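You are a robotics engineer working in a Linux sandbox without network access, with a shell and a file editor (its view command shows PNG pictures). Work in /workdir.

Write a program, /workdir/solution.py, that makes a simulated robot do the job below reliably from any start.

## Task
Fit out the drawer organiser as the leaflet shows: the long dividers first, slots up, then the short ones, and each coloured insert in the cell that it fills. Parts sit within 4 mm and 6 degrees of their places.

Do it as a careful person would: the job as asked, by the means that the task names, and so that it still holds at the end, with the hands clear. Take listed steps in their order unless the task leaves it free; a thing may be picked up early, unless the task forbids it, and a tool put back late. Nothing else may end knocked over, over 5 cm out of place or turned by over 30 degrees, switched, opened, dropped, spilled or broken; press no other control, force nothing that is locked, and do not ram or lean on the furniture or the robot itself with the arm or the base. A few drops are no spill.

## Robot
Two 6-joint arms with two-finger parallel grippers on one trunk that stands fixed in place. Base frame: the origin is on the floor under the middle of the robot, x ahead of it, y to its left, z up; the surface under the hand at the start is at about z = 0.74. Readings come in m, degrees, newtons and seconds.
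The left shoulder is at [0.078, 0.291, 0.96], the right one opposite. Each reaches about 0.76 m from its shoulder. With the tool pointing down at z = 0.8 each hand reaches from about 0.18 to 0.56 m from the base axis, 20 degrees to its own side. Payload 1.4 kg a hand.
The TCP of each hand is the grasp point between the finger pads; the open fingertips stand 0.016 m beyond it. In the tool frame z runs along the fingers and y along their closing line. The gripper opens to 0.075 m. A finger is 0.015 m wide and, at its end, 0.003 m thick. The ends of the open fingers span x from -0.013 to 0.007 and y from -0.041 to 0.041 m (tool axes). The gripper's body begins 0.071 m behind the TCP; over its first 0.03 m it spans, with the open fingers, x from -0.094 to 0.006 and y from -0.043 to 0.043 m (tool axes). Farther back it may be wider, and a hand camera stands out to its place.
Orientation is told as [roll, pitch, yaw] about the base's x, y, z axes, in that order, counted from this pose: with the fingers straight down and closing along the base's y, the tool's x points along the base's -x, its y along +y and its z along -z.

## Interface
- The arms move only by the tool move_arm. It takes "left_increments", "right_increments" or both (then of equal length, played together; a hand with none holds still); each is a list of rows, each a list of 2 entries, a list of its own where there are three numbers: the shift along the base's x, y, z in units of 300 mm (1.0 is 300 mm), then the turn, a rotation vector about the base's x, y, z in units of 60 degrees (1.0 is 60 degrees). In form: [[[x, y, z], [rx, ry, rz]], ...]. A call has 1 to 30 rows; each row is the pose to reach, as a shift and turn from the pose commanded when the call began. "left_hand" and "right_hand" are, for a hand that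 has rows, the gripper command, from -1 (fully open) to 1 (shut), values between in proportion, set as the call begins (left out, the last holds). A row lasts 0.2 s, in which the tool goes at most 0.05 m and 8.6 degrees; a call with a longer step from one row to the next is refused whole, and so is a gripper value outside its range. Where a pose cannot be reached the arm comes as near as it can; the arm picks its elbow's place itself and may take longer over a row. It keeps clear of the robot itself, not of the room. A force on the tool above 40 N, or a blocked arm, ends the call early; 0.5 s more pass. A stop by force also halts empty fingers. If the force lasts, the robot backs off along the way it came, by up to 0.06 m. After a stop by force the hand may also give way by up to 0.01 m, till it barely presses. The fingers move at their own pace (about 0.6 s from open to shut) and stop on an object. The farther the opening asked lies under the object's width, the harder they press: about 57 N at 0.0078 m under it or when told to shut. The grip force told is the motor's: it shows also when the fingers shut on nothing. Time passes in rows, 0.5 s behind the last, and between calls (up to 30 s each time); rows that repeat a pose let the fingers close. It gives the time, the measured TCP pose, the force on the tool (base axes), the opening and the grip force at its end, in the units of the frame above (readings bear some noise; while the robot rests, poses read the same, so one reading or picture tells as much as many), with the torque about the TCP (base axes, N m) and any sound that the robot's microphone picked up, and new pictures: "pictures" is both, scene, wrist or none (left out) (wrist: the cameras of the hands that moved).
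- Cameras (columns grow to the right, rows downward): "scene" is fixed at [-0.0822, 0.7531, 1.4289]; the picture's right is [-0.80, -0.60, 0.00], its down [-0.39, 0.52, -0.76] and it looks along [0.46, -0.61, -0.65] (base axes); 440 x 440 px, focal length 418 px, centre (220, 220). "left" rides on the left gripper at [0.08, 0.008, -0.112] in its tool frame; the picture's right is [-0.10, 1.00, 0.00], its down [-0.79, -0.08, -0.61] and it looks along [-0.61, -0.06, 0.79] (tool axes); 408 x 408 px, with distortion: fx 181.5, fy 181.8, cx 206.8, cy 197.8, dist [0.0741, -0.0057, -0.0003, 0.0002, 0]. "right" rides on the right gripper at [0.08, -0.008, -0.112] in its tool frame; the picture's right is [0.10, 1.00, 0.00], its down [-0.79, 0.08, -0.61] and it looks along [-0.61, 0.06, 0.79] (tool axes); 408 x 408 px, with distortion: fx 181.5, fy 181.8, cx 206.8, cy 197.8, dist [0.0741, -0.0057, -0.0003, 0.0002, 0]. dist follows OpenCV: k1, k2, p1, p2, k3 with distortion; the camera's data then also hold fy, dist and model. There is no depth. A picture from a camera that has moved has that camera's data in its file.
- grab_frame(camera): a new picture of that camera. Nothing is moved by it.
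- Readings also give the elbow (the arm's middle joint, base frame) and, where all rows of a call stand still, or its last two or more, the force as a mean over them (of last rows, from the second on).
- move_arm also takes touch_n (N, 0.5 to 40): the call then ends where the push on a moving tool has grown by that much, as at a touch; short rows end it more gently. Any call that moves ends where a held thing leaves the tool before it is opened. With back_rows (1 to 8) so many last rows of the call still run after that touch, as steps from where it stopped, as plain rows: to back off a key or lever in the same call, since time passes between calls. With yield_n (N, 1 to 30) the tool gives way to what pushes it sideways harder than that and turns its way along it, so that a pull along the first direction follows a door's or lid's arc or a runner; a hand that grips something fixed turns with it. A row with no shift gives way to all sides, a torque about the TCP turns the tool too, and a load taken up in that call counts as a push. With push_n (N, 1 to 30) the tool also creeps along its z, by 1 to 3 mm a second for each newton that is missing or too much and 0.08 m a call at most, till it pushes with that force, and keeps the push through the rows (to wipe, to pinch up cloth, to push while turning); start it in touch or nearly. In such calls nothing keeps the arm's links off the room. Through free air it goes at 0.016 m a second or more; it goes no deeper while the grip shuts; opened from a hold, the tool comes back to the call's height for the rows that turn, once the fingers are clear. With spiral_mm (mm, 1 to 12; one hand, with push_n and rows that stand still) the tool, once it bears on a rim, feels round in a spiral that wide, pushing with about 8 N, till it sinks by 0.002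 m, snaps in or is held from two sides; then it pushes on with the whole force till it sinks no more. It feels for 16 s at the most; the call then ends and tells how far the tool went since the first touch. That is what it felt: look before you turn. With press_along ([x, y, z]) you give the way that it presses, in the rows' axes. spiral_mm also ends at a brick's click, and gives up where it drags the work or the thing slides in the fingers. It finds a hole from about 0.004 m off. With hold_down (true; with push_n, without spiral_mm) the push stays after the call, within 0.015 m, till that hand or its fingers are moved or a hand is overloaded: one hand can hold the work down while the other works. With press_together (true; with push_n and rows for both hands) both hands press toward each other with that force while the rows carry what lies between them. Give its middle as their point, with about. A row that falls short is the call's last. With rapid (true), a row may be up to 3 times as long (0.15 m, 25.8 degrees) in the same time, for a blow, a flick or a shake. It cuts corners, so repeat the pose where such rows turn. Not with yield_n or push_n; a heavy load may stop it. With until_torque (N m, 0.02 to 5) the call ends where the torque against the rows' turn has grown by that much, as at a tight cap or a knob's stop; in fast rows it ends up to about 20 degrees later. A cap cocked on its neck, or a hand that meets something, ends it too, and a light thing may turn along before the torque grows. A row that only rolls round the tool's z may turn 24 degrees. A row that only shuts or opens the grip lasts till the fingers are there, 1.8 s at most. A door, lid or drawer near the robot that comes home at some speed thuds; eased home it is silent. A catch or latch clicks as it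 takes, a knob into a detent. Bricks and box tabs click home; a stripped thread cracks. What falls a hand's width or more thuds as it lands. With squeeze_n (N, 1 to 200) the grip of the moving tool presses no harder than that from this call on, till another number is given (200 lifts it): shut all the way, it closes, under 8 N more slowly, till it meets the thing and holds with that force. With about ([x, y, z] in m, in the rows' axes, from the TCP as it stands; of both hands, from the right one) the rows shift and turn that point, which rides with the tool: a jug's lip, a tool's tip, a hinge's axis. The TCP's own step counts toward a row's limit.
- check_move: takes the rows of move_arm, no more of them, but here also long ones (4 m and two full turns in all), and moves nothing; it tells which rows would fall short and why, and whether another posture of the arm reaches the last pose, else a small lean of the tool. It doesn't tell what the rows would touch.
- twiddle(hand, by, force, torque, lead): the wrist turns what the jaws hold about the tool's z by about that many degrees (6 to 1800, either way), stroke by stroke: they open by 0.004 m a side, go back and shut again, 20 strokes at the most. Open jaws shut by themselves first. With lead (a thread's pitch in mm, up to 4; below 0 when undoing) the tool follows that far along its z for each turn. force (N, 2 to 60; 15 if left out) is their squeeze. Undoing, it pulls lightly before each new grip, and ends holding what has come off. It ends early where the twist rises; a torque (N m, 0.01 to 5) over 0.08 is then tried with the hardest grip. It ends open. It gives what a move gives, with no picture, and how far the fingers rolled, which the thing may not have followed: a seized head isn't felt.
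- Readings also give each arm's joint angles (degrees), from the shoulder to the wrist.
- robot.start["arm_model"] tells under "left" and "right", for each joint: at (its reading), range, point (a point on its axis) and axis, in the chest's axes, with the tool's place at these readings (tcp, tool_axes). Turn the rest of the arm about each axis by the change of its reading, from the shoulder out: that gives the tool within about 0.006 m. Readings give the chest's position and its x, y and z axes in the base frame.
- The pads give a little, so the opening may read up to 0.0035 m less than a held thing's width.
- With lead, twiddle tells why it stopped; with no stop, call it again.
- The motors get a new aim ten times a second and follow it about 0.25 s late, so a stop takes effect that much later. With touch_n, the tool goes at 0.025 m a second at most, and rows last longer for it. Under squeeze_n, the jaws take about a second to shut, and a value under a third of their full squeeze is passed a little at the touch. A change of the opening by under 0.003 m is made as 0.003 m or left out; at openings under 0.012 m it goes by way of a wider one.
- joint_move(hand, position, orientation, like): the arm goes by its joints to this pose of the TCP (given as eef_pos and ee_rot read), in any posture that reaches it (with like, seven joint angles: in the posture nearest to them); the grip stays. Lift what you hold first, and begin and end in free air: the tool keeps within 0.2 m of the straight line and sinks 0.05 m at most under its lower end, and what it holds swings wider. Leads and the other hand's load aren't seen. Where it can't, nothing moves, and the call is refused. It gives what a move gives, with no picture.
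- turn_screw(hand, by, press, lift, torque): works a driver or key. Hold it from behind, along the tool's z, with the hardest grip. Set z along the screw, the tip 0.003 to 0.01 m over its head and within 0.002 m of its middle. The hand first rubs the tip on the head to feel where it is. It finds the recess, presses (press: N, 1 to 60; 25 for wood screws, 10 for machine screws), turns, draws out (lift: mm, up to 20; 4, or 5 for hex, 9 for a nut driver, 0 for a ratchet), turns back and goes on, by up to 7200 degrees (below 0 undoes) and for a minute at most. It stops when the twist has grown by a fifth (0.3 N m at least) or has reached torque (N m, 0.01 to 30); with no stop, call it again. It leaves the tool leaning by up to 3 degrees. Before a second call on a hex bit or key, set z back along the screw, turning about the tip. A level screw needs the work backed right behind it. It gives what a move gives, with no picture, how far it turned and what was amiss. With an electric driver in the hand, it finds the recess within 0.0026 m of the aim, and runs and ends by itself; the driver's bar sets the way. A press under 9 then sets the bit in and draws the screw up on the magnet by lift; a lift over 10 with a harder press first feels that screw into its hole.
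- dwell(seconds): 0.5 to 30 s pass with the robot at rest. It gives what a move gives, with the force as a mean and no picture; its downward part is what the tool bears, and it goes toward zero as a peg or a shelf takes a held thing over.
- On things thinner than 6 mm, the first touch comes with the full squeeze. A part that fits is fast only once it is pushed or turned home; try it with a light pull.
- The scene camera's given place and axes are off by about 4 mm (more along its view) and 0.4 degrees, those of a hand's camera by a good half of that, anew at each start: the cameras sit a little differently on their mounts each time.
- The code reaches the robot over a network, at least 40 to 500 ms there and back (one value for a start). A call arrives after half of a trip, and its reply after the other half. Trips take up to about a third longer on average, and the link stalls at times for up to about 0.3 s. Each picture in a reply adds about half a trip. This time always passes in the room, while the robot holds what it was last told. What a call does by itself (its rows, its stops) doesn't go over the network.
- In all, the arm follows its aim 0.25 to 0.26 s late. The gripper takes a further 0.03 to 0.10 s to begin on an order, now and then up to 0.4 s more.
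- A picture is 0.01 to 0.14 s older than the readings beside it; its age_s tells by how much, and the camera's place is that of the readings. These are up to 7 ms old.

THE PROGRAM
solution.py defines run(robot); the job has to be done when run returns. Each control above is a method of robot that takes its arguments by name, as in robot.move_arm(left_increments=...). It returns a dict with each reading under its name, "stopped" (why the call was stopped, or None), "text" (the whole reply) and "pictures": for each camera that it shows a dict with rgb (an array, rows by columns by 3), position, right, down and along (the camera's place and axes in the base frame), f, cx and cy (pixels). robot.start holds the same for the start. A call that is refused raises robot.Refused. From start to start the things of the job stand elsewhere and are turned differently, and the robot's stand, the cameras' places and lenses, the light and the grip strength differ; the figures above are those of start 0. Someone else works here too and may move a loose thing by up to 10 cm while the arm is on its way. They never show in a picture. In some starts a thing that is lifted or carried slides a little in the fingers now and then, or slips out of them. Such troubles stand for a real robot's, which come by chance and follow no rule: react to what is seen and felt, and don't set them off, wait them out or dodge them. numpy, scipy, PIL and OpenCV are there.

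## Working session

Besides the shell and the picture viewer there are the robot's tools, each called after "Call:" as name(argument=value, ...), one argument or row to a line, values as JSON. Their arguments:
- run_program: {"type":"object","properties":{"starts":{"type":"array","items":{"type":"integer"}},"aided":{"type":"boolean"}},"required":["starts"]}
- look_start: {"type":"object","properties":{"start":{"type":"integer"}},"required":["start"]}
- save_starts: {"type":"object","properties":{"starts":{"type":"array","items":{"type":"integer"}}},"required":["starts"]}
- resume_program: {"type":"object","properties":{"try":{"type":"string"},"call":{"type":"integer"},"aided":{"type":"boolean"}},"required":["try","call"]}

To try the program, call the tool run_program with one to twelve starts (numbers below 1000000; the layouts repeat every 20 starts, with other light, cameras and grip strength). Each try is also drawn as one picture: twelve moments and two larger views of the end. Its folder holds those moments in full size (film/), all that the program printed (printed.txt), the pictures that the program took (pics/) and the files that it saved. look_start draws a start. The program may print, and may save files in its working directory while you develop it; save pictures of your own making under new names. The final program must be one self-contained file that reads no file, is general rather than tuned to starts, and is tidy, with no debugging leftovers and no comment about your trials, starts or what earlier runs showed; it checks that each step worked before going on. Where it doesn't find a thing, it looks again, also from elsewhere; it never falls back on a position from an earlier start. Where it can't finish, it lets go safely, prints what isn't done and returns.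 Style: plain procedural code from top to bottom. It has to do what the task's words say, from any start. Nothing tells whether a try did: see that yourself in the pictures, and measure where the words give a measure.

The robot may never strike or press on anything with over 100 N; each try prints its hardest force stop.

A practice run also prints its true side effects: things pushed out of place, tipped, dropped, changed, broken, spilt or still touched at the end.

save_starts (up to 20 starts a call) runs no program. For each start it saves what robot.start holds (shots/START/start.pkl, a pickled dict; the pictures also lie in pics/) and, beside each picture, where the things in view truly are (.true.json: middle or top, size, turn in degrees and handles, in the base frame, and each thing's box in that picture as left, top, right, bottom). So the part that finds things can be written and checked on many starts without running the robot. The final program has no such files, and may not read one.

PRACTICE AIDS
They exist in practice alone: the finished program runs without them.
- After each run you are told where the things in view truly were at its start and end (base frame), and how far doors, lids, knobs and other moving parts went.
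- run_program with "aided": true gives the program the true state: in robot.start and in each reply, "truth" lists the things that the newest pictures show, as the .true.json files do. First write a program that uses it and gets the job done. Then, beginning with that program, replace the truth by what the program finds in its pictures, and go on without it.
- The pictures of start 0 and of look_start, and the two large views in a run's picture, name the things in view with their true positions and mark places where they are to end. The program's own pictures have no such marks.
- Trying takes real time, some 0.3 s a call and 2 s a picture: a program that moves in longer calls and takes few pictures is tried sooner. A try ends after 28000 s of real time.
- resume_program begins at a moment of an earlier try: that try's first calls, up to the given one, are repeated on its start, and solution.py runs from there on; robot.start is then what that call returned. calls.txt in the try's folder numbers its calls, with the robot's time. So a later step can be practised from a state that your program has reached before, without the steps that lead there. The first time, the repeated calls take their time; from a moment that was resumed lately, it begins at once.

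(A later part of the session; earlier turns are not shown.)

```bash
cd /workdir && cat src/d_vision.py src/e_body.py src/f_motion.py
```

```text
# ---------------------------------------------------------------- pictures

FINGER = np.array([(0.008, -0.001, 0.018), (0.008, 0.004, 0.018), (-0.014, 0.004, 0.018), (-0.014, -0.001, 0.018),
                   (0.007, 0.028, -0.066), (0.007, -0.001, -0.066), (-0.06, -0.001, -0.066), (-0.06, 0.028, -0.066)])
PALM = np.array([(x, y, z) for x in (0.008, -0.094) for y in (-0.055, 0.055) for z in (-0.064, -0.105)])


def ramp(value, low, high):
    return np.clip((value - low) / (high - low), 0, 1)


def project(lens, points):
    """Pixels for points in the camera's frame."""
    flat = points[..., :2] / np.maximum(points[..., 2:], 1e-3)
    k1, k2, p1, p2 = lens["dist"][:4]
    x, y = flat[..., 0], flat[..., 1]
    r2 = np.minimum(x * x + y * y, 6)
    gain = 1 + k1 * r2 + k2 * r2 * r2
    return np.stack([(x * gain + 2 * p1 * x * y + p2 * (r2 + 2 * x * x)) * lens["f"] + lens["cx"] - 0.5,
                     (y * gain + 2 * p2 * x * y + p1 * (r2 + 2 * y * y)) * lens["fy"] + lens["cy"] - 0.5], -1)


def pick_pixels(image, pixels, mode=cv2.INTER_LINEAR):
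    """The image at a two-dimensional array of pixels; zero outside."""
    pixels = np.clip(pixels, -50, 1000).astype(np.float32)
    return cv2.remap(image, pixels[..., 0], pixels[..., 1], mode)


def free_pixels(w, hand, opening):
    """One where the camera is not looking at its own gripper."""
    arm = w.arms[hand]
    free = np.ones(arm.lens["rgb"].shape[:2], np.float32)
    finger = FINGER + [0, opening / 2, 0]
    for part in (finger, finger * [1, -1, 1], PALM):
        pixels = project(arm.lens, carry(invert(arm.mount), part))
        cv2.fillConvexPoly(free, cv2.convexHull(np.round(pixels).astype(np.int32)), 0)
    free[int(0.72 * len(free)):] = 0
    free[0] = free[:, 0] = free[:, -1] = 0
    return cv2.erode(free, np.ones((5, 5)))


def make_view(w, hand, picture):
    """Balance a picture on the grey of the gripper and sort its pixels by colour."""
    rgb = picture["rgb"].astype(np.float32)
    grey = rgb[350:400, 180:240].mean((0, 1))
    rgb *= grey.mean() / grey
    soft = np.log(cv2.GaussianBlur(rgb, (0, 0), 0.8) + 8)
    warm, deep = soft[..., 0] - soft[..., 1], soft[..., 1] - soft[..., 2]
    colours = {"red": ramp(warm - 0.5 * deep, 0.35, 0.6), "green": ramp(-warm + 0.5 * deep, 0.25, 0.45) * ramp(-warm, 0.05, 0.2),
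               "blue": ramp(-deep, 0.15, 0.35), "yellow": ramp(deep - 2 * warm, 0.3, 0.55) * ramp(-warm, 0.1, -0.02)}
    plastic = np.maximum.reduce(list(colours.values()))
    colours["wood"] = ramp(warm + deep, 0.16, 0.3) * ramp(warm, 0.02, 0.08) * (1 - plastic)
    return SimpleNamespace(hand=hand, lens=picture, rgb=cv2.GaussianBlur(rgb, (0, 0), 0.5), colours=colours,
                           free=free_pixels(w, hand, w.arms[hand].opening), camera=camera_pose(w, hand))


def first_hit(origin, rays, shape):
    """How far each ray goes till it meets the shape (all in the shape's frame)."""
    def entries(boxes, directions):
        steps = (boxes[None] - origin) / np.where(directions == 0, 1e-9, directions)[:, None, None]
        near, far = steps.min(2).max(2), steps.max(2).min(2)
        return np.where((near < far) & (far > 0), near, np.inf).min(1)
    distance = entries(shape.bounds[None], rays)
    close = np.isfinite(distance)
    distance[close] = entries(shape.boxes, rays[close])
    return distance


def hidden(points, centres, radii):
    """Which points lie behind a ball, all in the camera's frame."""
    distance = length(points)[..., None]
    ahead = points / distance @ np.swapaxes(centres, -1, -2)
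    return ((length(centres)[..., None, :] ** 2 - ahead ** 2 < radii ** 2) & (ahead > 0) & (ahead - radii < distance)).any(-1)


def visible_edges(w, view, group, pose):
    """The edge points of a group of things that the camera can see, with the group's first at this pose."""
    back = invert(pose_of(w, group[0]))
    frames = [back @ pose_of(w, thing) for thing in group]
    points = np.vstack([carry(frame, thing.shape.points) for frame, thing in zip(frames, group)])
    tangents = np.vstack([thing.shape.tangents @ frame[:3, :3].T for frame, thing in zip(frames, group)])
    weights = np.concatenate([thing.shape.weights for thing in group])
    edge = np.concatenate([thing.shape.edge + 200 * i for i, thing in enumerate(group)])
    seen = carry(pose, points)
    pixels = project(view.lens, seen)
    keep = np.flatnonzero((seen[:, 2] > 0.03) & (pick_pixels(view.free, pixels[None])[0] > 0.99))
    distance = length(seen)
    rays = seen / distance[:, None]

    camera = camera_pose(w, view.hand)
    own = [(pose @ frame, thing.shape) for frame, thing in zip(frames, group)]
    others = [(invert(camera) @ pose_of(w, thing), thing.shape) for thing in w.things
              if is_found(thing) and not any(thing is member for member in group)]

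    def reach(solids, directions):
        return np.min([first_hit(invert(at)[:3, 3], directions @ at[:3, :3], shape) for at, shape in solids], 0)

    keep = keep[reach(own + others, rays[keep]) > distance[keep] - 0.0015]
    centres, radii = arm_balls(w, OTHER[view.hand], w.arms[OTHER[view.hand]].q, w.arms[OTHER[view.hand]].opening)
    keep = keep[~hidden(seen[keep], carry(invert(camera), centres), radii)]

    along = project(view.lens, carry(pose, points[keep] + 1e-4 * tangents[keep])) - pixels[keep]
    normals = along[:, ::-1] * [1, -1] / (length(along)[:, None] + 1e-12)
    sideways = np.cross(rays[keep], tangents[keep] @ pose[:3, :3].T)
    sideways *= (np.sign(((project(view.lens, seen[keep] + 1e-4 * sideways) - pixels[keep]) * normals).sum(1))
                 / (length(sideways) + 1e-12))[:, None]
    solid = np.stack([np.isfinite(reach(own, rays[keep] + side * 0.008 * sideways)) for side in (-1, 1)], 1)
    return SimpleNamespace(points=points[keep], normals=normals, edge=edge[keep], solid=solid,
                           weights=weights[keep] * np.minimum(1, length(along) * 20),
                           colour=np.array([thing.shape.colour for thing in group])[edge[keep] // 200])


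def edge_slopes(view, edges, pose):
    """Where the edge points lie in the picture, and how far a twist of the thing moves them across their edges."""
    pixels = project(view.lens, carry(pose @ from_twist(np.vstack([np.zeros(6), 1e-5 * np.eye(6)])), edges.points))
    return pixels[0], ((pixels[1:] - pixels[0]) * edges.normals).sum(-1).T / 1e-5


def edge_profiles(view, edges, pixels, reach):
    """Across each edge point, in half pixels: the contrast, and how well an edge there would suit the model."""
    offsets = np.arange(-2 * reach - 4, 2 * reach + 5) / 2
    line = pixels[:, None] + offsets[None, :, None] * edges.normals[:, None]
    along = (edges.normals[:, ::-1] * [1, -1])[:, None]
    rgb = sum(pick_pixels(view.rgb, line + step * along, cv2.INTER_CUBIC) for step in (-1, 0, 1)) / 3
    contrast = length(rgb[:, 2:] - rgb[:, :-2])
    light = rgb[:, 2:-2].mean(2) + 40
    contrast, peak = contrast[:, 1:-1], (contrast[:, 1:-1] >= contrast[:, :-2]) & (contrast[:, 1:-1] > contrast[:, 2:])
    own = np.zeros(line.shape[:2], np.float32)
    for colour in set(edges.colour):
        own[edges.colour == colour] = pick_pixels(view.colours[colour], line[edges.colour == colour])
    sides = np.stack([own[:, :-6], own[:, 6:]], -1)
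    solid = edges.solid[:, None]
    inside = (sides * solid).sum(-1) / np.maximum(solid.sum(-1), 1) + ~solid.any(-1)
    outside = ((1 - sides) * ~solid).sum(-1) / np.maximum((~solid).sum(-1), 1)
    strength = (contrast / light) ** 2
    suit = (peak * strength / (strength + 0.07 ** 2) * (pick_pixels(view.free, line[:, 2:-2]) > 0.99))[:, 1:-1]
    return contrast, suit * np.minimum(1, 0.1 + 1.3 * inside), 1 + outside


def search_twist(w, slopes, scores, reach, centre, cov, prior):
    """The twist that lays most edge points on edges, by drawing ever closer around the best draws."""
    rows = np.arange(len(slopes))
    for _ in range(7):
        draws = centre + w.random.standard_normal((900, 6)) @ np.linalg.cholesky(cov + 1e-14 * np.eye(6)).T
        offsets = 2 * draws @ slopes.T
        blur = max(1.0, 0.3 * np.median(offsets.std(0)))
        soft = gaussian_filter1d(maximum_filter1d(scores, 2 * int(blur) + 1, axis=1), blur, axis=1)
        index = np.clip(np.round(offsets).astype(int) + 2 * reach + 1, 0, scores.shape[1] - 1)
        total = soft[rows, index].sum(1) - prior(draws)
        best = draws[np.argsort(-total)[:60]]
        centre, cov = best.mean(0), 1.3 * np.cov(best.T) + 0.03 * cov
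    return centre


def expect(w, hand, thing):
    """The pose in which a camera should see a thing, and its covariance."""
    pose, slopes = sight(w, hand, thing)
    return pose, slopes @ w.cov @ slopes.T + doubt_about(spread(0.02, 0.005))


def match_edges(w, view, group, start, cov):
    """Lay a group's edges on the picture, near this pose from the camera; None if too little is in view."""
    certainty = np.linalg.inv(cov)
    pose = start

    for scale in (1.3, 0.5):
        edges = visible_edges(w, view, group, pose)
        if edges.weights.sum() < 8:
            return None
        pixels, slopes = edge_slopes(view, edges, pose)
        doubt = scale * np.percentile(np.sqrt(((slopes @ cov) * slopes).sum(1)), 80)
        if doubt < 0.6:
            break
        reach = int(min(3 * doubt + 3, 45))
        _, suit, bonus = edge_profiles(view, edges, pixels, reach)
        chosen = w.random.permutation(len(pixels))[:500]
        weights = edges.weights[chosen] * min(60, edges.weights.sum()) / edges.weights[chosen].sum()
        gone = to_twist(invert(start) @ pose)
        pose = pose @ from_twist(search_twist(
            w, slopes[chosen], (suit * bonus)[chosen] * weights[:, None], reach, np.zeros(6), scale ** 2 * cov,
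            lambda draws: 0.5 * (((draws + gone) @ certainty) * (draws + gone)).sum(1)))

    for width in (1.5, 1.0, 0.8):
        if width >= 1:
            edges = visible_edges(w, view, group, pose)
        if edges.weights.sum() < 8:
            return None
        pixels, slopes = edge_slopes(view, edges, pose)
        contrast, suit, bonus = edge_profiles(view, edges, pixels, 3)
        offsets = (np.arange(suit.shape[1]) - suit.shape[1] // 2) / 2
        rows, best = np.arange(len(suit)), (suit * bonus * np.exp(-0.5 * (offsets / width) ** 2)).argmax(1)
        before, top, after = (contrast[rows, best + k] for k in range(3))
        found = offsets[best] + np.clip(0.25 * (before - after) / np.minimum(before - 2 * top + after, -1e-6), -0.25, 0.25)
        trust = edges.weights * suit[rows, best]
        on_edge = np.bincount(edges.edge, trust)[edges.edge]
        variance = 0.25 ** 2 + 0.5 * on_edge * (0.15 ** 2 + (0.00012 * length(slopes[:, :3])) ** 2)
        gone, step = to_twist(invert(start) @ pose), np.zeros(6)
        for _ in range(4):
            weights = trust / variance / (1 + ((found - slopes @ step) / (0.5 * width)) ** 2) ** 2
            information = slopes.T @ (slopes * weights[:, None])
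            step = np.linalg.solve(information + certainty, slopes.T @ (weights * found) - certainty @ gone)
        pose = pose @ from_twist(step)

    misses = found - slopes @ step
    gone = gone + step
    score = (trust * np.exp(-0.5 * (misses / 0.6) ** 2)).sum()
    return SimpleNamespace(pose=pose, information=information, pull=slopes.T @ (weights * misses), score=score,
                           quality=score / edges.weights.sum(), merit=score - 0.25 * edges.weights.sum(),
                           surprise=gone @ certainty @ gone,
                           edges=edges, misses=misses, trust=trust)


# ---------------------------------------------------------------- keeping clear

# Balls (x, y, z, radius in mm) that cover a finger, the rest of the hand, and the links behind it.
FINGER_BALLS = np.array([(-8, 2, 11, 5), (2, 2, 11, 5), (-12, 3, -2, 7), (0, 3, -2, 7), (-22, 6, -20, 10), (-4, 6, -20, 10),
                         (-33, 9, -38, 12), (-7, 9, -38, 12), (-47, 13, -56, 15), (-9, 13, -56, 15),
                         (-82, 11, -76, 15)]) / 1000
HAND_BALLS = np.array([(x, y, -88, 22) for x in (-76, -44, -12) for y in (-28, 28)]
                      + [(-44, 0, -120, 38), (-44, 0, -165, 45), (10, 0, -130, 14), (35, 0, -128, 12), (58, 0, -126, 12),
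                         (86, 0, -122, 27)]) / 1000
LINK_BALLS = {1: np.array([(0, 0, z, 52) for z in (0, 90, 175)]) / 1000,
              2: np.array([(0, 0, 0, 55), (45, 0, 50, 52), (105, 0, 60, 42), (160, 0, 60, 40), (205, 0, 60, 40),
                           (245, 0, 60, 48)]) / 1000,
              3: np.array([(35, 0, -30, 38), (55, 0, -74, 42)]) / 1000}
READY = 0.026


def hand_balls(opening):
    finger = FINGER_BALLS + [0, opening / 2, 0, 0]
    return np.vstack([finger, finger * [1, -1, 1, 1], HAND_BALLS])


def arm_balls(w, hand, q, opening):
    """Centres and radii for an arm whose motors stand at q: first the hand's, then the links'."""
    errors = w.mean[w.arms[hand].slot]
    frames = [foot_error(hand, errors) @ frame for frame in links(hand, q + joint_errors(hand, q, errors))]
    sets = {6: hand_balls(opening), **LINK_BALLS}
    return (np.concatenate([carry(frames[k], balls[:, :3]) for k, balls in sets.items()], -2),
            np.concatenate([balls[:, 3] for balls in sets.values()]))


def ball_gap(first, second):
    """The narrowest gap between two sets of balls."""
    (a, a_radii), (b, b_radii) = first, second
    squares = (a * a).sum(-1)[..., :, None] + (b * b).sum(-1)[..., None, :] - 2 * a @ np.swapaxes(b, -1, -2)
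    return (np.sqrt(np.maximum(squares, 0)) - a_radii[:, None] - b_radii).min((-1, -2))


def box_gap(balls, solids):
    """The narrowest gap between balls and solids, each a pose with boxes; no more than 0.05 m is told."""
    centres, radii = balls[0], np.broadcast_to(balls[1], balls[0].shape[:-1])
    gaps = np.full(radii.shape, 0.05)
    for pose, boxes in solids:
        local = (centres - pose[:3, 3]) @ pose[:3, :3]
        near = (np.maximum(boxes[:, 0].min(0) - local, local - boxes[:, 1].max(0)).max(-1) < radii + gaps)
        beyond = np.maximum(boxes[:, 0] - local[near][:, None], local[near][:, None] - boxes[:, 1])
        distance = length(np.maximum(beyond, 0)) + np.minimum(beyond.max(-1), 0)
        gaps[near] = np.minimum(gaps[near], distance.min(-1) - radii[near])
    return gaps.min(-1)


def surroundings(w, but=()):
    """The furniture and every thing that has been found, as solids."""
    return w.furniture + [(pose_of(w, thing), thing.shape.hull) for thing in w.things
                          if is_found(thing) and not any(thing is other for other in but)]


def part_balls(part, poses):
    return carry(poses, part.shape.skin), np.full(len(part.shape.skin), 0.003)


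def clearance(w, hand, q, opening=None):
    """How near an arm, with what it holds, comes to anything when its motors stand at q."""
    arm, other = w.arms[hand], w.arms[OTHER[hand]]
    load = children(w, hand)
    centres, radii = arm_balls(w, hand, q, arm.opening if opening is None else opening)
    count = len(hand_balls(0))
    upper_arm = centres[..., count:count + len(LINK_BALLS[1]), :], radii[count:count + len(LINK_BALLS[1])]
    groups = [(centres[..., :count, :], radii[:count])]
    groups += [part_balls(part, true_pose(hand, q, w.mean[arm.slot]) @ within(w, part, hand)) for part in load]
    gaps = [ball_gap(balls, upper_arm) for balls in groups]
    groups.append((centres[..., count + 1:, :], radii[count + 1:]))
    solids, other_arm = surroundings(w, but=load), arm_balls(w, OTHER[hand], other.q, other.opening)
    return np.min(gaps + [np.minimum(box_gap(balls, solids), ball_gap(balls, other_arm)) for balls in groups], 0)


def find_path(w, hand, goal, margin=0.025):
    """Joint angles to pass on a clear way to the goal, or None."""
    start = w.arms[hand].q
    at_ends = np.minimum(clearance(w, hand, np.array([start, goal])) - 0.002, margin)

    def is_clear(a, b):
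        steps = np.linspace(a, b, 2 + int(np.abs(b - a).max() / 2.5))
        from_ends = np.abs(steps[:, None] - [start, goal]).max(-1)
        needed = np.minimum(margin, (at_ends + 0.0006 * np.maximum(from_ends - 4, 0)).min(1))
        return (clearance(w, hand, steps) >= needed).all()

    if is_clear(start, goal):
        return [goal]
    vias = np.vstack([start + w.random.uniform(0, 1, (300, 1)) * (goal - start) + w.random.normal(0, scale, (300, 6))
                      for scale in (8, 16, 32)] + [HOME + w.random.normal(0, 15, (100, 6))])
    vias = vias[room_in_joints(vias) > 5]
    vias = vias[clearance(w, hand, vias) > margin]
    vias = vias[np.argsort(length(vias - start) + length(vias - goal))]
    from_start, to_goal = [], []
    for via in np.vstack([vias[:30], vias[30::6]]):
        if is_clear(start, via):
            from_start.append(via)
            if is_clear(via, goal):
                return [via, goal]
        elif is_clear(via, goal):
            to_goal.append(via)
    pairs = sorted(((a, b) for a in from_start[:12] for b in to_goal[:12]), key=lambda pair: length(pair[0] - pair[1]))
    return next(([a, b, goal] for a, b in pairs if is_clear(a, b)), None)


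# ---------------------------------------------------------------- moving

def note(w, reply, mover):
    """Take in a reply's readings; the noise on those of an arm that stood still is left out."""
    for hand in HANDS:
        arm, pose = w.arms[hand], reading_pose(reply, hand)
        arm.opening = reply[hand + "_opening"]
        change = to_twist(invert(tool_pose(hand, arm.q)) @ pose)
        if hand == mover or length(change[:3]) > 0.002 or length(change[3:]) > np.radians(0.5):
            note_joints(w, hand, joints_of(reply, hand))


def in_rows(hand, aims, pace):
    """Cut a path of joint angles into rows that begin and end gently."""
    fine = np.vstack([np.linspace(a, b, 40) for a, b in zip(aims, aims[1:])])
    poses = tool_pose(hand, fine)
    steps = to_twist(invert(poses[:-1]) @ poses[1:])
    cost = np.maximum.reduce([length(steps[:, :3]) / 0.04, np.degrees(length(steps[:, 3:])) / 7,
                              np.abs(np.diff(fine, axis=0)).max(1) / 8])
    gone = np.r_[0, np.cumsum(cost + 1e-9)] / pace
    count = int(np.ceil(gone[-1] + min(1.5, 2 * gone[-1])))
    speeds = np.minimum(1, 0.4 * np.minimum(np.arange(count) + 1.5, count - np.arange(count)))
    marks = gone[-1] * np.cumsum(speeds) / speeds.sum()
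    return np.stack([np.interp(marks, gone, joint) for joint in fine.T], -1)


def play(w, hand, aims, **options):
    """Command these joint angles row by row; False if the robot cut the move short."""
    arm = w.arms[hand]
    for first in range(0, len(aims), 22):
        before, poses = tool_pose(hand, arm.aim), tool_pose(hand, aims[first:first + 22])
        shifts = (poses[:, :3, 3] - before[:3, 3]) / 0.3
        turns = np.degrees(to_twist(poses @ invert(before))[:, 3:]) / 60
        reply = w.robot.move_arm(**{hand + "_increments": np.stack([shifts, turns], 1).tolist()}, **options)
        cut_short = reply["stopped"] or "out of reach" in reply["text"]
        arm.aim = joints_of(reply, hand) if cut_short else aims[first:first + 22][-1]
        note(w, reply, hand)
        if cut_short:
            return False
    return True


def follow(w, hand, path, pace=1.0):
    """Take the joints along a path; each joint's command leads it by its dead band."""
    arm = w.arms[hand]
    at = arm.q + arm.slack
    lead, aims = arm.aim - at, []
    for row in in_rows(hand, [at, *path], pace):
        moving = np.abs(row - at) > 0.1
        lead = np.where(moving, np.sign(row - at) * (DEAD_BAND + BACKLASH) + arm.bias, lead)
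        at = np.where(moving, row, at)
        aims.append(at + lead)
    if not play(w, hand, np.array(aims)):
        raise Trouble(f"the {hand} arm was stopped")


def motors(w, hand, pose):
    return motors_for(hand, pose, w.mean[w.arms[hand].slot])


def travel(w, hand, goal):
    """Go to these joint angles by a clear way; the other arm makes room if it has to."""
    path = find_path(w, hand, goal) if room_in_joints(goal) > 0 else None
    if path is None and not children(w, OTHER[hand]):
        follow(w, OTHER[hand], find_path(w, OTHER[hand], HOME) or [w.arms[OTHER[hand]].q])
        path = find_path(w, hand, goal) if room_in_joints(goal) > 0 else None
    if path is None:
        raise Trouble(f"no clear way for the {hand} arm")
    follow(w, hand, path)


def glide(w, hand, pose, pace=0.5):
    """Take the tool straight to a pose."""
    start = pose_of(w, hand)
    path = motors(w, hand, start @ from_twist(np.linspace(0, 1, 7)[1:, None] * to_twist(invert(start) @ pose)))
    if room_in_joints(path).min() < -2:
        raise Trouble(f"the {hand} arm cannot reach")
    follow(w, hand, path, pace)


def settle(w, hand, pose, points, tolerance, tries=6):
    """Nudge the tool till these points of its frame are where the pose puts them; returns the last miss."""
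    arm, goal = w.arms[hand], motors(w, hand, pose)
    for left in range(tries, -1, -1):
        miss = length((carry(pose_of(w, hand), points) - carry(pose, points)) * [1, 1, 0.5]).max()
        if miss < tolerance or not left:
            return miss
        glide(w, hand, pose, pace=0.3)
        arm.bias = np.clip(arm.bias + 0.35 * (goal - arm.q - arm.slack), -1, 1)


def set_jaws(w, hand, opening):
    """Open the jaws this wide, or shut them with 0."""
    play(w, hand, np.array([w.arms[hand].aim] * 2), **{hand + "_hand": 1 - 2 * opening / 0.075})
```

```bash
cd /workdir && cat src/g_find.py src/h_plan.py
```

```text
# ---------------------------------------------------------------- finding things

PLAN_STEP = 0.004
PLAN = np.stack(np.meshgrid(np.arange(0.1, 0.9, PLAN_STEP), np.arange(-0.8, 0.8, PLAN_STEP), indexing="ij"), -1)
UPRIGHT = [np.eye(4)]
FALLEN = [turn("x", 90), turn("x", -90), turn("y", 90), turn("y", -90), turn("x", 180)]


def floor_plan(view, colour, heights):
    """Over the table: 1 where a block of this colour may stand, -1 where none can, 0 where the picture doesn't tell."""
    in_front = sum(view.colours[other] for other in INSERTS if other != colour)
    verdict, plans = view.free * np.clip(2 * view.colours[colour] - 1 + 0.8 * in_front, -1, 1), []
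    for z in heights:
        seen = carry(invert(view.camera), np.dstack([PLAN, np.full(PLAN.shape[:2], z)]))
        pixels = project(view.lens, seen)
        plans.append((seen[..., 2] > 0.03) * pick_pixels(verdict, pixels))
    return np.min(plans, 0).astype(np.float32)


def guesses(view, shape, stance, count):
    """The likeliest poses for a shape that stands on the table in this way, by its colour alone."""
    low, high = np.sort(carry(stance, shape.bounds), 0)
    plan = floor_plan(view, shape.colour, (TABLE + 0.008, TABLE + max(0.008, high[2] - low[2] - 0.002)))
    rim = 0.012
    reach = int((length(high[:2]) + 2 * rim) / PLAN_STEP)
    cells = np.stack(np.meshgrid(*[np.arange(-reach, reach + 1) * PLAN_STEP] * 2, indexing="ij"), -1)
    yaws = np.arange(0, 180, 3 if high[:2].max() > 0.1 else 7.5)
    scores = []
    for yaw in yaws:
        beyond = (np.abs(cells @ turn("z", yaw)[:2, :2]) - high[:2]).max(-1)
        inside, around = ramp(-beyond, -0.002, 0.002), (beyond > 0.002) & (beyond < rim)
        kernel = inside / inside.sum() - 0.3 * around / around.sum()
        scores.append(cv2.filter2D(plan, -1, kernel.astype(np.float32), borderType=cv2.BORDER_CONSTANT))
    best, which, poses = np.max(scores, 0), np.argmax(scores, 0), []
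    while len(poses) < count and best.max() > 0.45:
        cell = np.unravel_index(best.argmax(), best.shape)
        poses.append(shift(*PLAN[cell], TABLE - low[2]) @ turn("z", yaws[which[cell]]) @ stance)
        best[length(PLAN - PLAN[cell]) < max(0.02, high[:2].min())] = 0
    return poses


def locate(w, view, thing, stances):
    """Search the whole picture for a thing, and place it anew if it is there."""
    before, best = (thing.pose, thing.parent, w.mean.copy(), w.cov.copy()), None
    big = thing.name in ("case", "rack")
    for stance in stances:
        for guess in guesses(view, thing.shape, stance, 3):
            for pose in [guess] if thing.name in INSERTS and stance[2, 2] else [guess, guess @ invert(stance) @ turn("z", 180) @ stance]:
                put(w, thing, pose, np.zeros((6, 6)))
                cov = doubt_about(spread(8, [2, 2, 3] if big else 6))
                match = match_edges(w, view, [thing] + children(w, thing), invert(view.camera) @ pose, cov)
                if match and match.quality > 0.42 and (best is None or match.merit > best[0].merit):
                    best = match, pose, stance
    thing.pose, thing.parent, w.mean, w.cov = before
    if best is None:
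        return False
    match, pose, stance = best
    put(w, thing, pose, doubt_about(spread([50, 50, 0.01], [0.01, 0.01, 15]) if big else spread([50, 50, 8], [8, 8, 15]), invert(stance)))
    learn(w, view.hand, thing, match)
    return match


def leeway(w, thing):
    """How far a thing may have been nudged, or may have slid in the fingers."""
    if is_held(thing):
        return doubt_about(spread([5, 0.5, 5], [0.5, 5, 0.5]), invert(within(w, thing, thing.parent)))
    if thing.name in ("case", "rack"):
        return doubt_about(spread([6, 6, 0], [0, 0, 2]))
    return doubt_about(spread(4, 3))


def recognise(w, view, thing, suspect=False, but=None):
    """Learn from a thing's edges: True if it is seen about where it should be, False if not, None if it is out of view."""
    if not is_found(thing):
        return None
    group = [thing] + [child for child in children(w, thing) if child is not but and child.name not in INSERTS]
    start, cov = expect(w, view.hand, thing)
    match = match_edges(w, view, group, start, cov)
    if match is None:
        return None
    plain = match.edges.weights.sum() > 25
    if plain and (suspect or match.quality < 0.5):
        wide = match_edges(w, view, group, start, cov + leeway(w, thing))
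        if wide and wide.quality > 0.42 and wide.merit > match.merit + 2 + 0.05 * match.score:
            loosen(w, thing, leeway(w, thing))
            match = wide
    if match.quality < (0.2 if thing.parent == view.hand else 0.35):
        return False if plain else None
    learn(w, view.hand, thing, match)
    return True


def check_direction(w, view, thing):
    """The case and the dividers are almost alike from both ends: keep the way round that the pictures favour."""
    start, cov = expect(w, view.hand, thing)
    matches = [match_edges(w, view, [thing], pose, cov) for pose in (start, start @ turn("z", 180))]
    if all(matches):
        thing.votes += matches[0].score * (1 - matches[1].quality / matches[0].quality) if matches[0].quality > 0.35 else 0
    if thing.votes < -2:
        thing.votes, flip = -thing.votes, np.ones(len(w.mean))
        flip[thing.slot] = [-1, -1, 1, -1, -1, 1]
        thing.pose, w.mean, w.cov = thing.pose @ turn("z", 180), w.mean * flip, w.cov * np.outer(flip, flip)


def snap(w, hand):
    w.arms[hand].visited.append(w.arms[hand].q)
    return make_view(w, hand, w.robot.grab_frame(camera=hand)["pictures"][hand])


def view_worth(w, hand, q, thing):
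    """How much pictures from these joint angles would tell about a thing's pose."""
    arm, other = w.arms[hand], w.arms[OTHER[hand]]
    chosen = w.random.permutation(len(thing.shape.points))[:70]
    points, tangents = thing.shape.points[chosen], thing.shape.tangents[chosen]
    poses = invert(true_pose(hand, q, w.mean[arm.slot]) @ arm.mount) @ pose_of(w, thing)
    seen = carry(poses, points)
    distance = length(seen)
    weights = (seen[..., 2] > 0.05) * pick_pixels(cv2.erode(free_pixels(w, hand, arm.opening), np.ones((21, 21))), project(arm.lens, seen))
    centres, radii = arm_balls(w, OTHER[hand], other.q, other.opening)
    centres = carry(poses @ invert(pose_of(w, thing)), centres)
    weights *= ~hidden(seen, centres, radii) * thing.shape.weights[chosen]
    across = np.cross(seen @ poses[:, :3, :3] / distance[..., None], tangents)
    slopes = np.concatenate([across, np.cross(points, across)], -1) * spread(2, 1) / (distance[..., None] + 0.1) / 0.006
    information = np.swapaxes(slopes * weights[..., None], 1, 2) @ slopes
    return np.linalg.slogdet(np.eye(6) + information)[1] + 12 * weights.sum(1) / thing.shape.weights[chosen].sum()


def go_and_see(w, hand, things, keep_off=None, nearest=0.13):
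    """Take a camera to a new place from which it sees these things well, the first above all."""
    arm, draw = w.arms[hand], lambda low, high: w.random.uniform(low, high, 6000)
    poses = turn("z", draw(-180, 180)) @ turn("y", draw(-55, 15)) @ turn("x", draw(-35, 35)) @ DOWN
    rays = np.stack([draw(-0.4, 0.4), draw(-0.7, -0.2), draw(1, 1)], -1)
    targets = carry(arm.mount, rays * (draw(nearest, 0.45) / length(rays))[:, None])
    poses[:, :3, 3] = pose_of(w, things[0])[:3, 3] - (poses[:, :3, :3] @ targets[..., None])[..., 0]
    steep = -(poses[:, :3, :3] @ (rays @ arm.mount[:3, :3].T)[..., None])[:, 2, 0] / length(rays) > (0.25 if is_held(things[0]) else 0.6)
    q = motors(w, hand, poses[steep & (poses[:, 2, 3] > TABLE + 0.1)])
    q = q[room_in_joints(q) > 8][:700]
    q = q[clearance(w, hand, q) > 0.03]
    if keep_off is not None:
        q = q[ball_gap(arm_balls(w, hand, q, arm.opening), arm_balls(w, OTHER[hand], keep_off, 0.03)) > 0.03]
    if len(q):
        worth = sum(view_worth(w, hand, q, thing) / (1 + 2 * i) for i, thing in enumerate(things)) - 0.01 * length(q - arm.q)
        worth -= sum(3 * np.exp(-(length(q - before) / 50) ** 2) for before in arm.visited[-5:])
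        for goal in q[np.argsort(-worth)[:6]]:
            path = find_path(w, hand, goal)
            if path:
                follow(w, hand, path)
                return snap(w, hand)
    return None


LOOKOUTS = ((0.36, 0.30, 0, -15), (0.36, 0.10, -20, -15), (0.50, 0.36, 0, -25), (0.28, 0.32, 0, -5), (0.42, 0.25, 60, -15),
            (0.34, 0.46, 20, -15), (0.42, 0.25, -70, -15), (0.42, 0.0, -50, -15), (0.30, 0.05, -70, -5), (0.45, 0.5, -30, -20))


def lookouts(w, hand):
    """Pictures from one place after another, high above the table."""
    for x, y, yaw, pitch in LOOKOUTS:
        goal = motors(w, hand, shift(x, SIDE[hand] * y, 0.975) @ turn("z", SIDE[hand] * yaw) @ turn("y", pitch) @ DOWN)
        path = find_path(w, hand, goal) if room_in_joints(goal) > 3 and clearance(w, hand, goal) > 0.02 else None
        if path:
            follow(w, hand, path)
            yield snap(w, hand)


def search(w, hands, wanted, stances=UPRIGHT):
    """Look over the table till these things are found."""
    for hand in hands:
        if all(is_found(thing) for thing in wanted):
            return
        for view in lookouts(w, hand):
            for thing in (w.case, w.rack):
                recognise(w, view, thing)
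            for thing in wanted:
                if not is_found(thing):
                    locate(w, view, thing, stances)
            if all(is_found(thing) for thing in wanted):
                break
        travel(w, hand, HOME)
    if not all(is_found(thing) for thing in wanted):
        raise Trouble("not found: " + ", ".join(thing.name for thing in wanted if not is_found(thing)))


def survey(w):
    """Find every thing, and learn the arms' errors from several views of the rack and the case."""
    for hand in HANDS:
        set_jaws(w, hand, READY)
        travel(w, hand, HOME)
    search(w, HANDS, [w.rack, w.case])
    corners = carry(pose_of(w, w.case), np.c_[CORNERS * CASE["outer"], [0] * 4] / 1000)
    w.furniture.append((shift(corners[:, 0].max(), corners[:, 1].mean(), TABLE) @ turn("y", 33), np.array([LEAFLET])))
    search(w, HANDS[::-1], w.inserts)
    for hand, targets in (("left", [w.rack] * 3 + [w.case] * 2), ("right", [w.case] * 3)):
        for target in targets:
            view = go_and_see(w, hand, [target])
            for thing in [w.case, w.rack] + w.inserts:
                if view and recognise(w, view, thing) and thing is target:
                    for part in children(w, thing) or [thing]:
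                        check_direction(w, view, part)
        travel(w, hand, HOME)


# ---------------------------------------------------------------- choosing grips

BACK_OFF = shift(z=-0.045)
LIFT = shift(z=0.078)
TILTS = (-48, -40, -32, -24, -14, 0, 14, 26)
HANDOVER_COST = 4


def grips_on(part):
    """Tool poses in a part's frame that pinch its top edge."""
    if part.name in INSERTS:
        half = np.array(INSERTS[part.name][0]) / 1000 - INSERT["wall"] / 2000
        spots = [turn("z", 90 * wall) @ shift(along * (half[wall % 2] - 0.014), half[1 - wall % 2], INSERT["height"] / 1000 - 0.002)
                 for wall in range(4) for along in (-0.8, 0, 0.8)]
    else:
        slots = SHORT_PLACES if part.name == "long" else ()
        spots = [shift(along / 1000, 0, DIVIDER["height"] / 1000 - 0.011) for along in range(-150, 151, 15)
                 if abs(along) < DIVIDER[part.name] - 15 and all(abs(along - slot) > 12 for slot in slots)]
    grips = np.array([spot @ turn("z", flip) @ turn("y", tilt) @ DOWN for spot in spots for flip in (0, 180) for tilt in TILTS])
    balls = hand_balls(READY)
    return grips[box_gap((carry(grips, balls[:, :3]), balls[:, 3]), [(np.eye(4), part.shape.hull)]) > 0.003]


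def grip_cost(grips):
    """Grips near the middle and without much lean are the surest."""
    return (grips[..., 0, 3] ** 2 + grips[..., 1, 3] ** 2) / 0.075 ** 2 + (lean(grips @ DOWN) / 45) ** 2


def effort(w, hand, poses, solids, opening=READY, least=0.0):
    """A cost for having the tool at each pose; endless where it can't be there."""
    q = motors(w, hand, poses)
    room, cost = room_in_joints(q), np.full(poses.shape[:-2], np.inf)
    centres, radii = arm_balls(w, hand, q[room > 1], opening)
    count = len(hand_balls(0))
    upper_arm = centres[:, count:count + len(LINK_BALLS[1])], radii[count:count + len(LINK_BALLS[1])]
    gap = np.minimum(box_gap((np.delete(centres, count, 1), np.delete(radii, count)), solids),
                     ball_gap((centres[:, :count], radii[:count]), upper_arm))
    cost[room > 1] = np.where(gap > least, 3 * np.exp((6 - room[room > 1]) / 4) + 6 * np.exp((least - gap) / 0.002), np.inf)
    return cost


def pick_costs(w, hand, part, grips):
    poses, solids = pose_of(w, part) @ grips, surroundings(w, but=[part])
    return np.max([effort(w, hand, at, solids) for at in (poses @ BACK_OFF, poses, LIFT @ poses)], 0)


def place_costs(w, hand, part, grips, goal):
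    poses, solids = shift(z=0.005 * (part.name in INSERTS)) @ goal @ grips, surroundings(w, but=[part])
    cost = np.max([effort(w, hand, at, solids, 0.016) for at in (LIFT @ poses, poses, poses @ BACK_OFF)], 0)
    return cost + grip_cost(grips)


def meeting_places(w):
    """Poses in front of the robot at which a part may change hands."""
    def draw(low, high):
        return w.random.uniform(low, high, 200)
    return (shift(draw(0.3, 0.46), draw(-0.1, 0.1), draw(0.88, 0.95)) @ turn("z", draw(-180, 180))
            @ turn("y", draw(-1, 1) ** 3 * 30) @ turn("x", draw(-1, 1) ** 3 * 30))


def hold_costs(w, hand, part, places, grips):
    solids = w.furniture + [(shift(z=0.08), np.array([TABLE_TOP]))]
    poses = places[:, None] @ grips
    cost = np.maximum(effort(w, hand, poses, solids, least=0.01), effort(w, hand, poses @ BACK_OFF, solids, least=0.01))
    return np.where(box_gap(part_balls(part, places), solids)[:, None] > 0.015, cost, np.inf).astype(np.float32)


def pair_costs(first, second):
    """A cost for two hands to hold one part at once, and to come and go."""
    balls = hand_balls(READY)

    def gaps(a, b):
        return np.array([ball_gap((carry(grip, balls[:, :3]), balls[:, 3]), (carry(b, balls[:, :3]), balls[:, 3])) for grip in a])
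    gap = np.min([gaps(first, second), gaps(first @ BACK_OFF, second), gaps(first, second @ BACK_OFF)], 0)
    return np.where(gap > 0.008, 2 * np.exp((0.008 - gap) / 0.008), np.inf).astype(np.float32)


def handover_table(w, part):
    if part.name not in w.tables:
        grips, places = grips_on(part), meeting_places(w)
        w.tables[part.name] = SimpleNamespace(grips=grips, places=places, pairs=pair_costs(grips, grips),
                                              hold={hand: hold_costs(w, hand, part, places, grips) for hand in HANDS})
    return w.tables[part.name]


def costs_to_go(w, part, goal):
    """For each hand and grip, the least cost to bring the part to its goal with up to two handovers."""
    table = handover_table(w, part)
    direct = {hand: place_costs(w, hand, part, table.grips, goal) for hand in HANDS}
    costs = direct
    for _ in range(2):
        takers = {hand: (table.hold[hand] + costs[hand] + 0.3 * grip_cost(table.grips)).astype(np.float32) for hand in HANDS}
        passed = {hand: np.min([hold + (table.pairs + taker).min(1) for hold, taker in zip(table.hold[hand], takers[OTHER[hand]])], 0)
                  for hand in HANDS}
        costs = {hand: np.minimum(direct[hand], passed[hand] + HANDOVER_COST) for hand in HANDS}
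    return costs


def plan_pick(w, part, to_go):
    """The cost, the hand and the grip for the best way to take a part up."""
    grips = handover_table(w, part).grips
    costs = np.array([pick_costs(w, hand, part, grips) + 0.5 * grip_cost(grips) + to_go[hand] for hand in HANDS])
    hand, grip = np.unravel_index(costs.argmin(), costs.shape)
    return costs.min(), HANDS[hand], grips[grip]


def plan_handover(w, part, to_go, limit):
    """A place and the other hand's grip for passing a held part on at less than this cost, or None."""
    table, giver, taker = handover_table(w, part), part.parent, OTHER[part.parent]
    grip = invert(within(w, part, giver))[None]
    costs = (hold_costs(w, giver, part, table.places, grip) + pair_costs(grip, table.grips)
             + table.hold[taker] + to_go[taker] + 0.3 * grip_cost(table.grips) + HANDOVER_COST)
    for index in np.argsort(costs, axis=None)[:1500]:
        place, taken = np.unravel_index(index, costs.shape)
        if not costs[place, taken] < limit:
            break
        both = table.places[place] @ np.array([[grip[0], table.grips[taken]]] * 3)
        both[1, 0], both[2, 1] = both[1, 0] @ BACK_OFF, both[2, 1] @ BACK_OFF
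        if ball_gap(*(arm_balls(w, hand, motors(w, hand, both[:, i]), READY) for i, hand in enumerate((giver, taker)))).min() > 0.007:
            return table.places[place], table.grips[taken]
    return None
```

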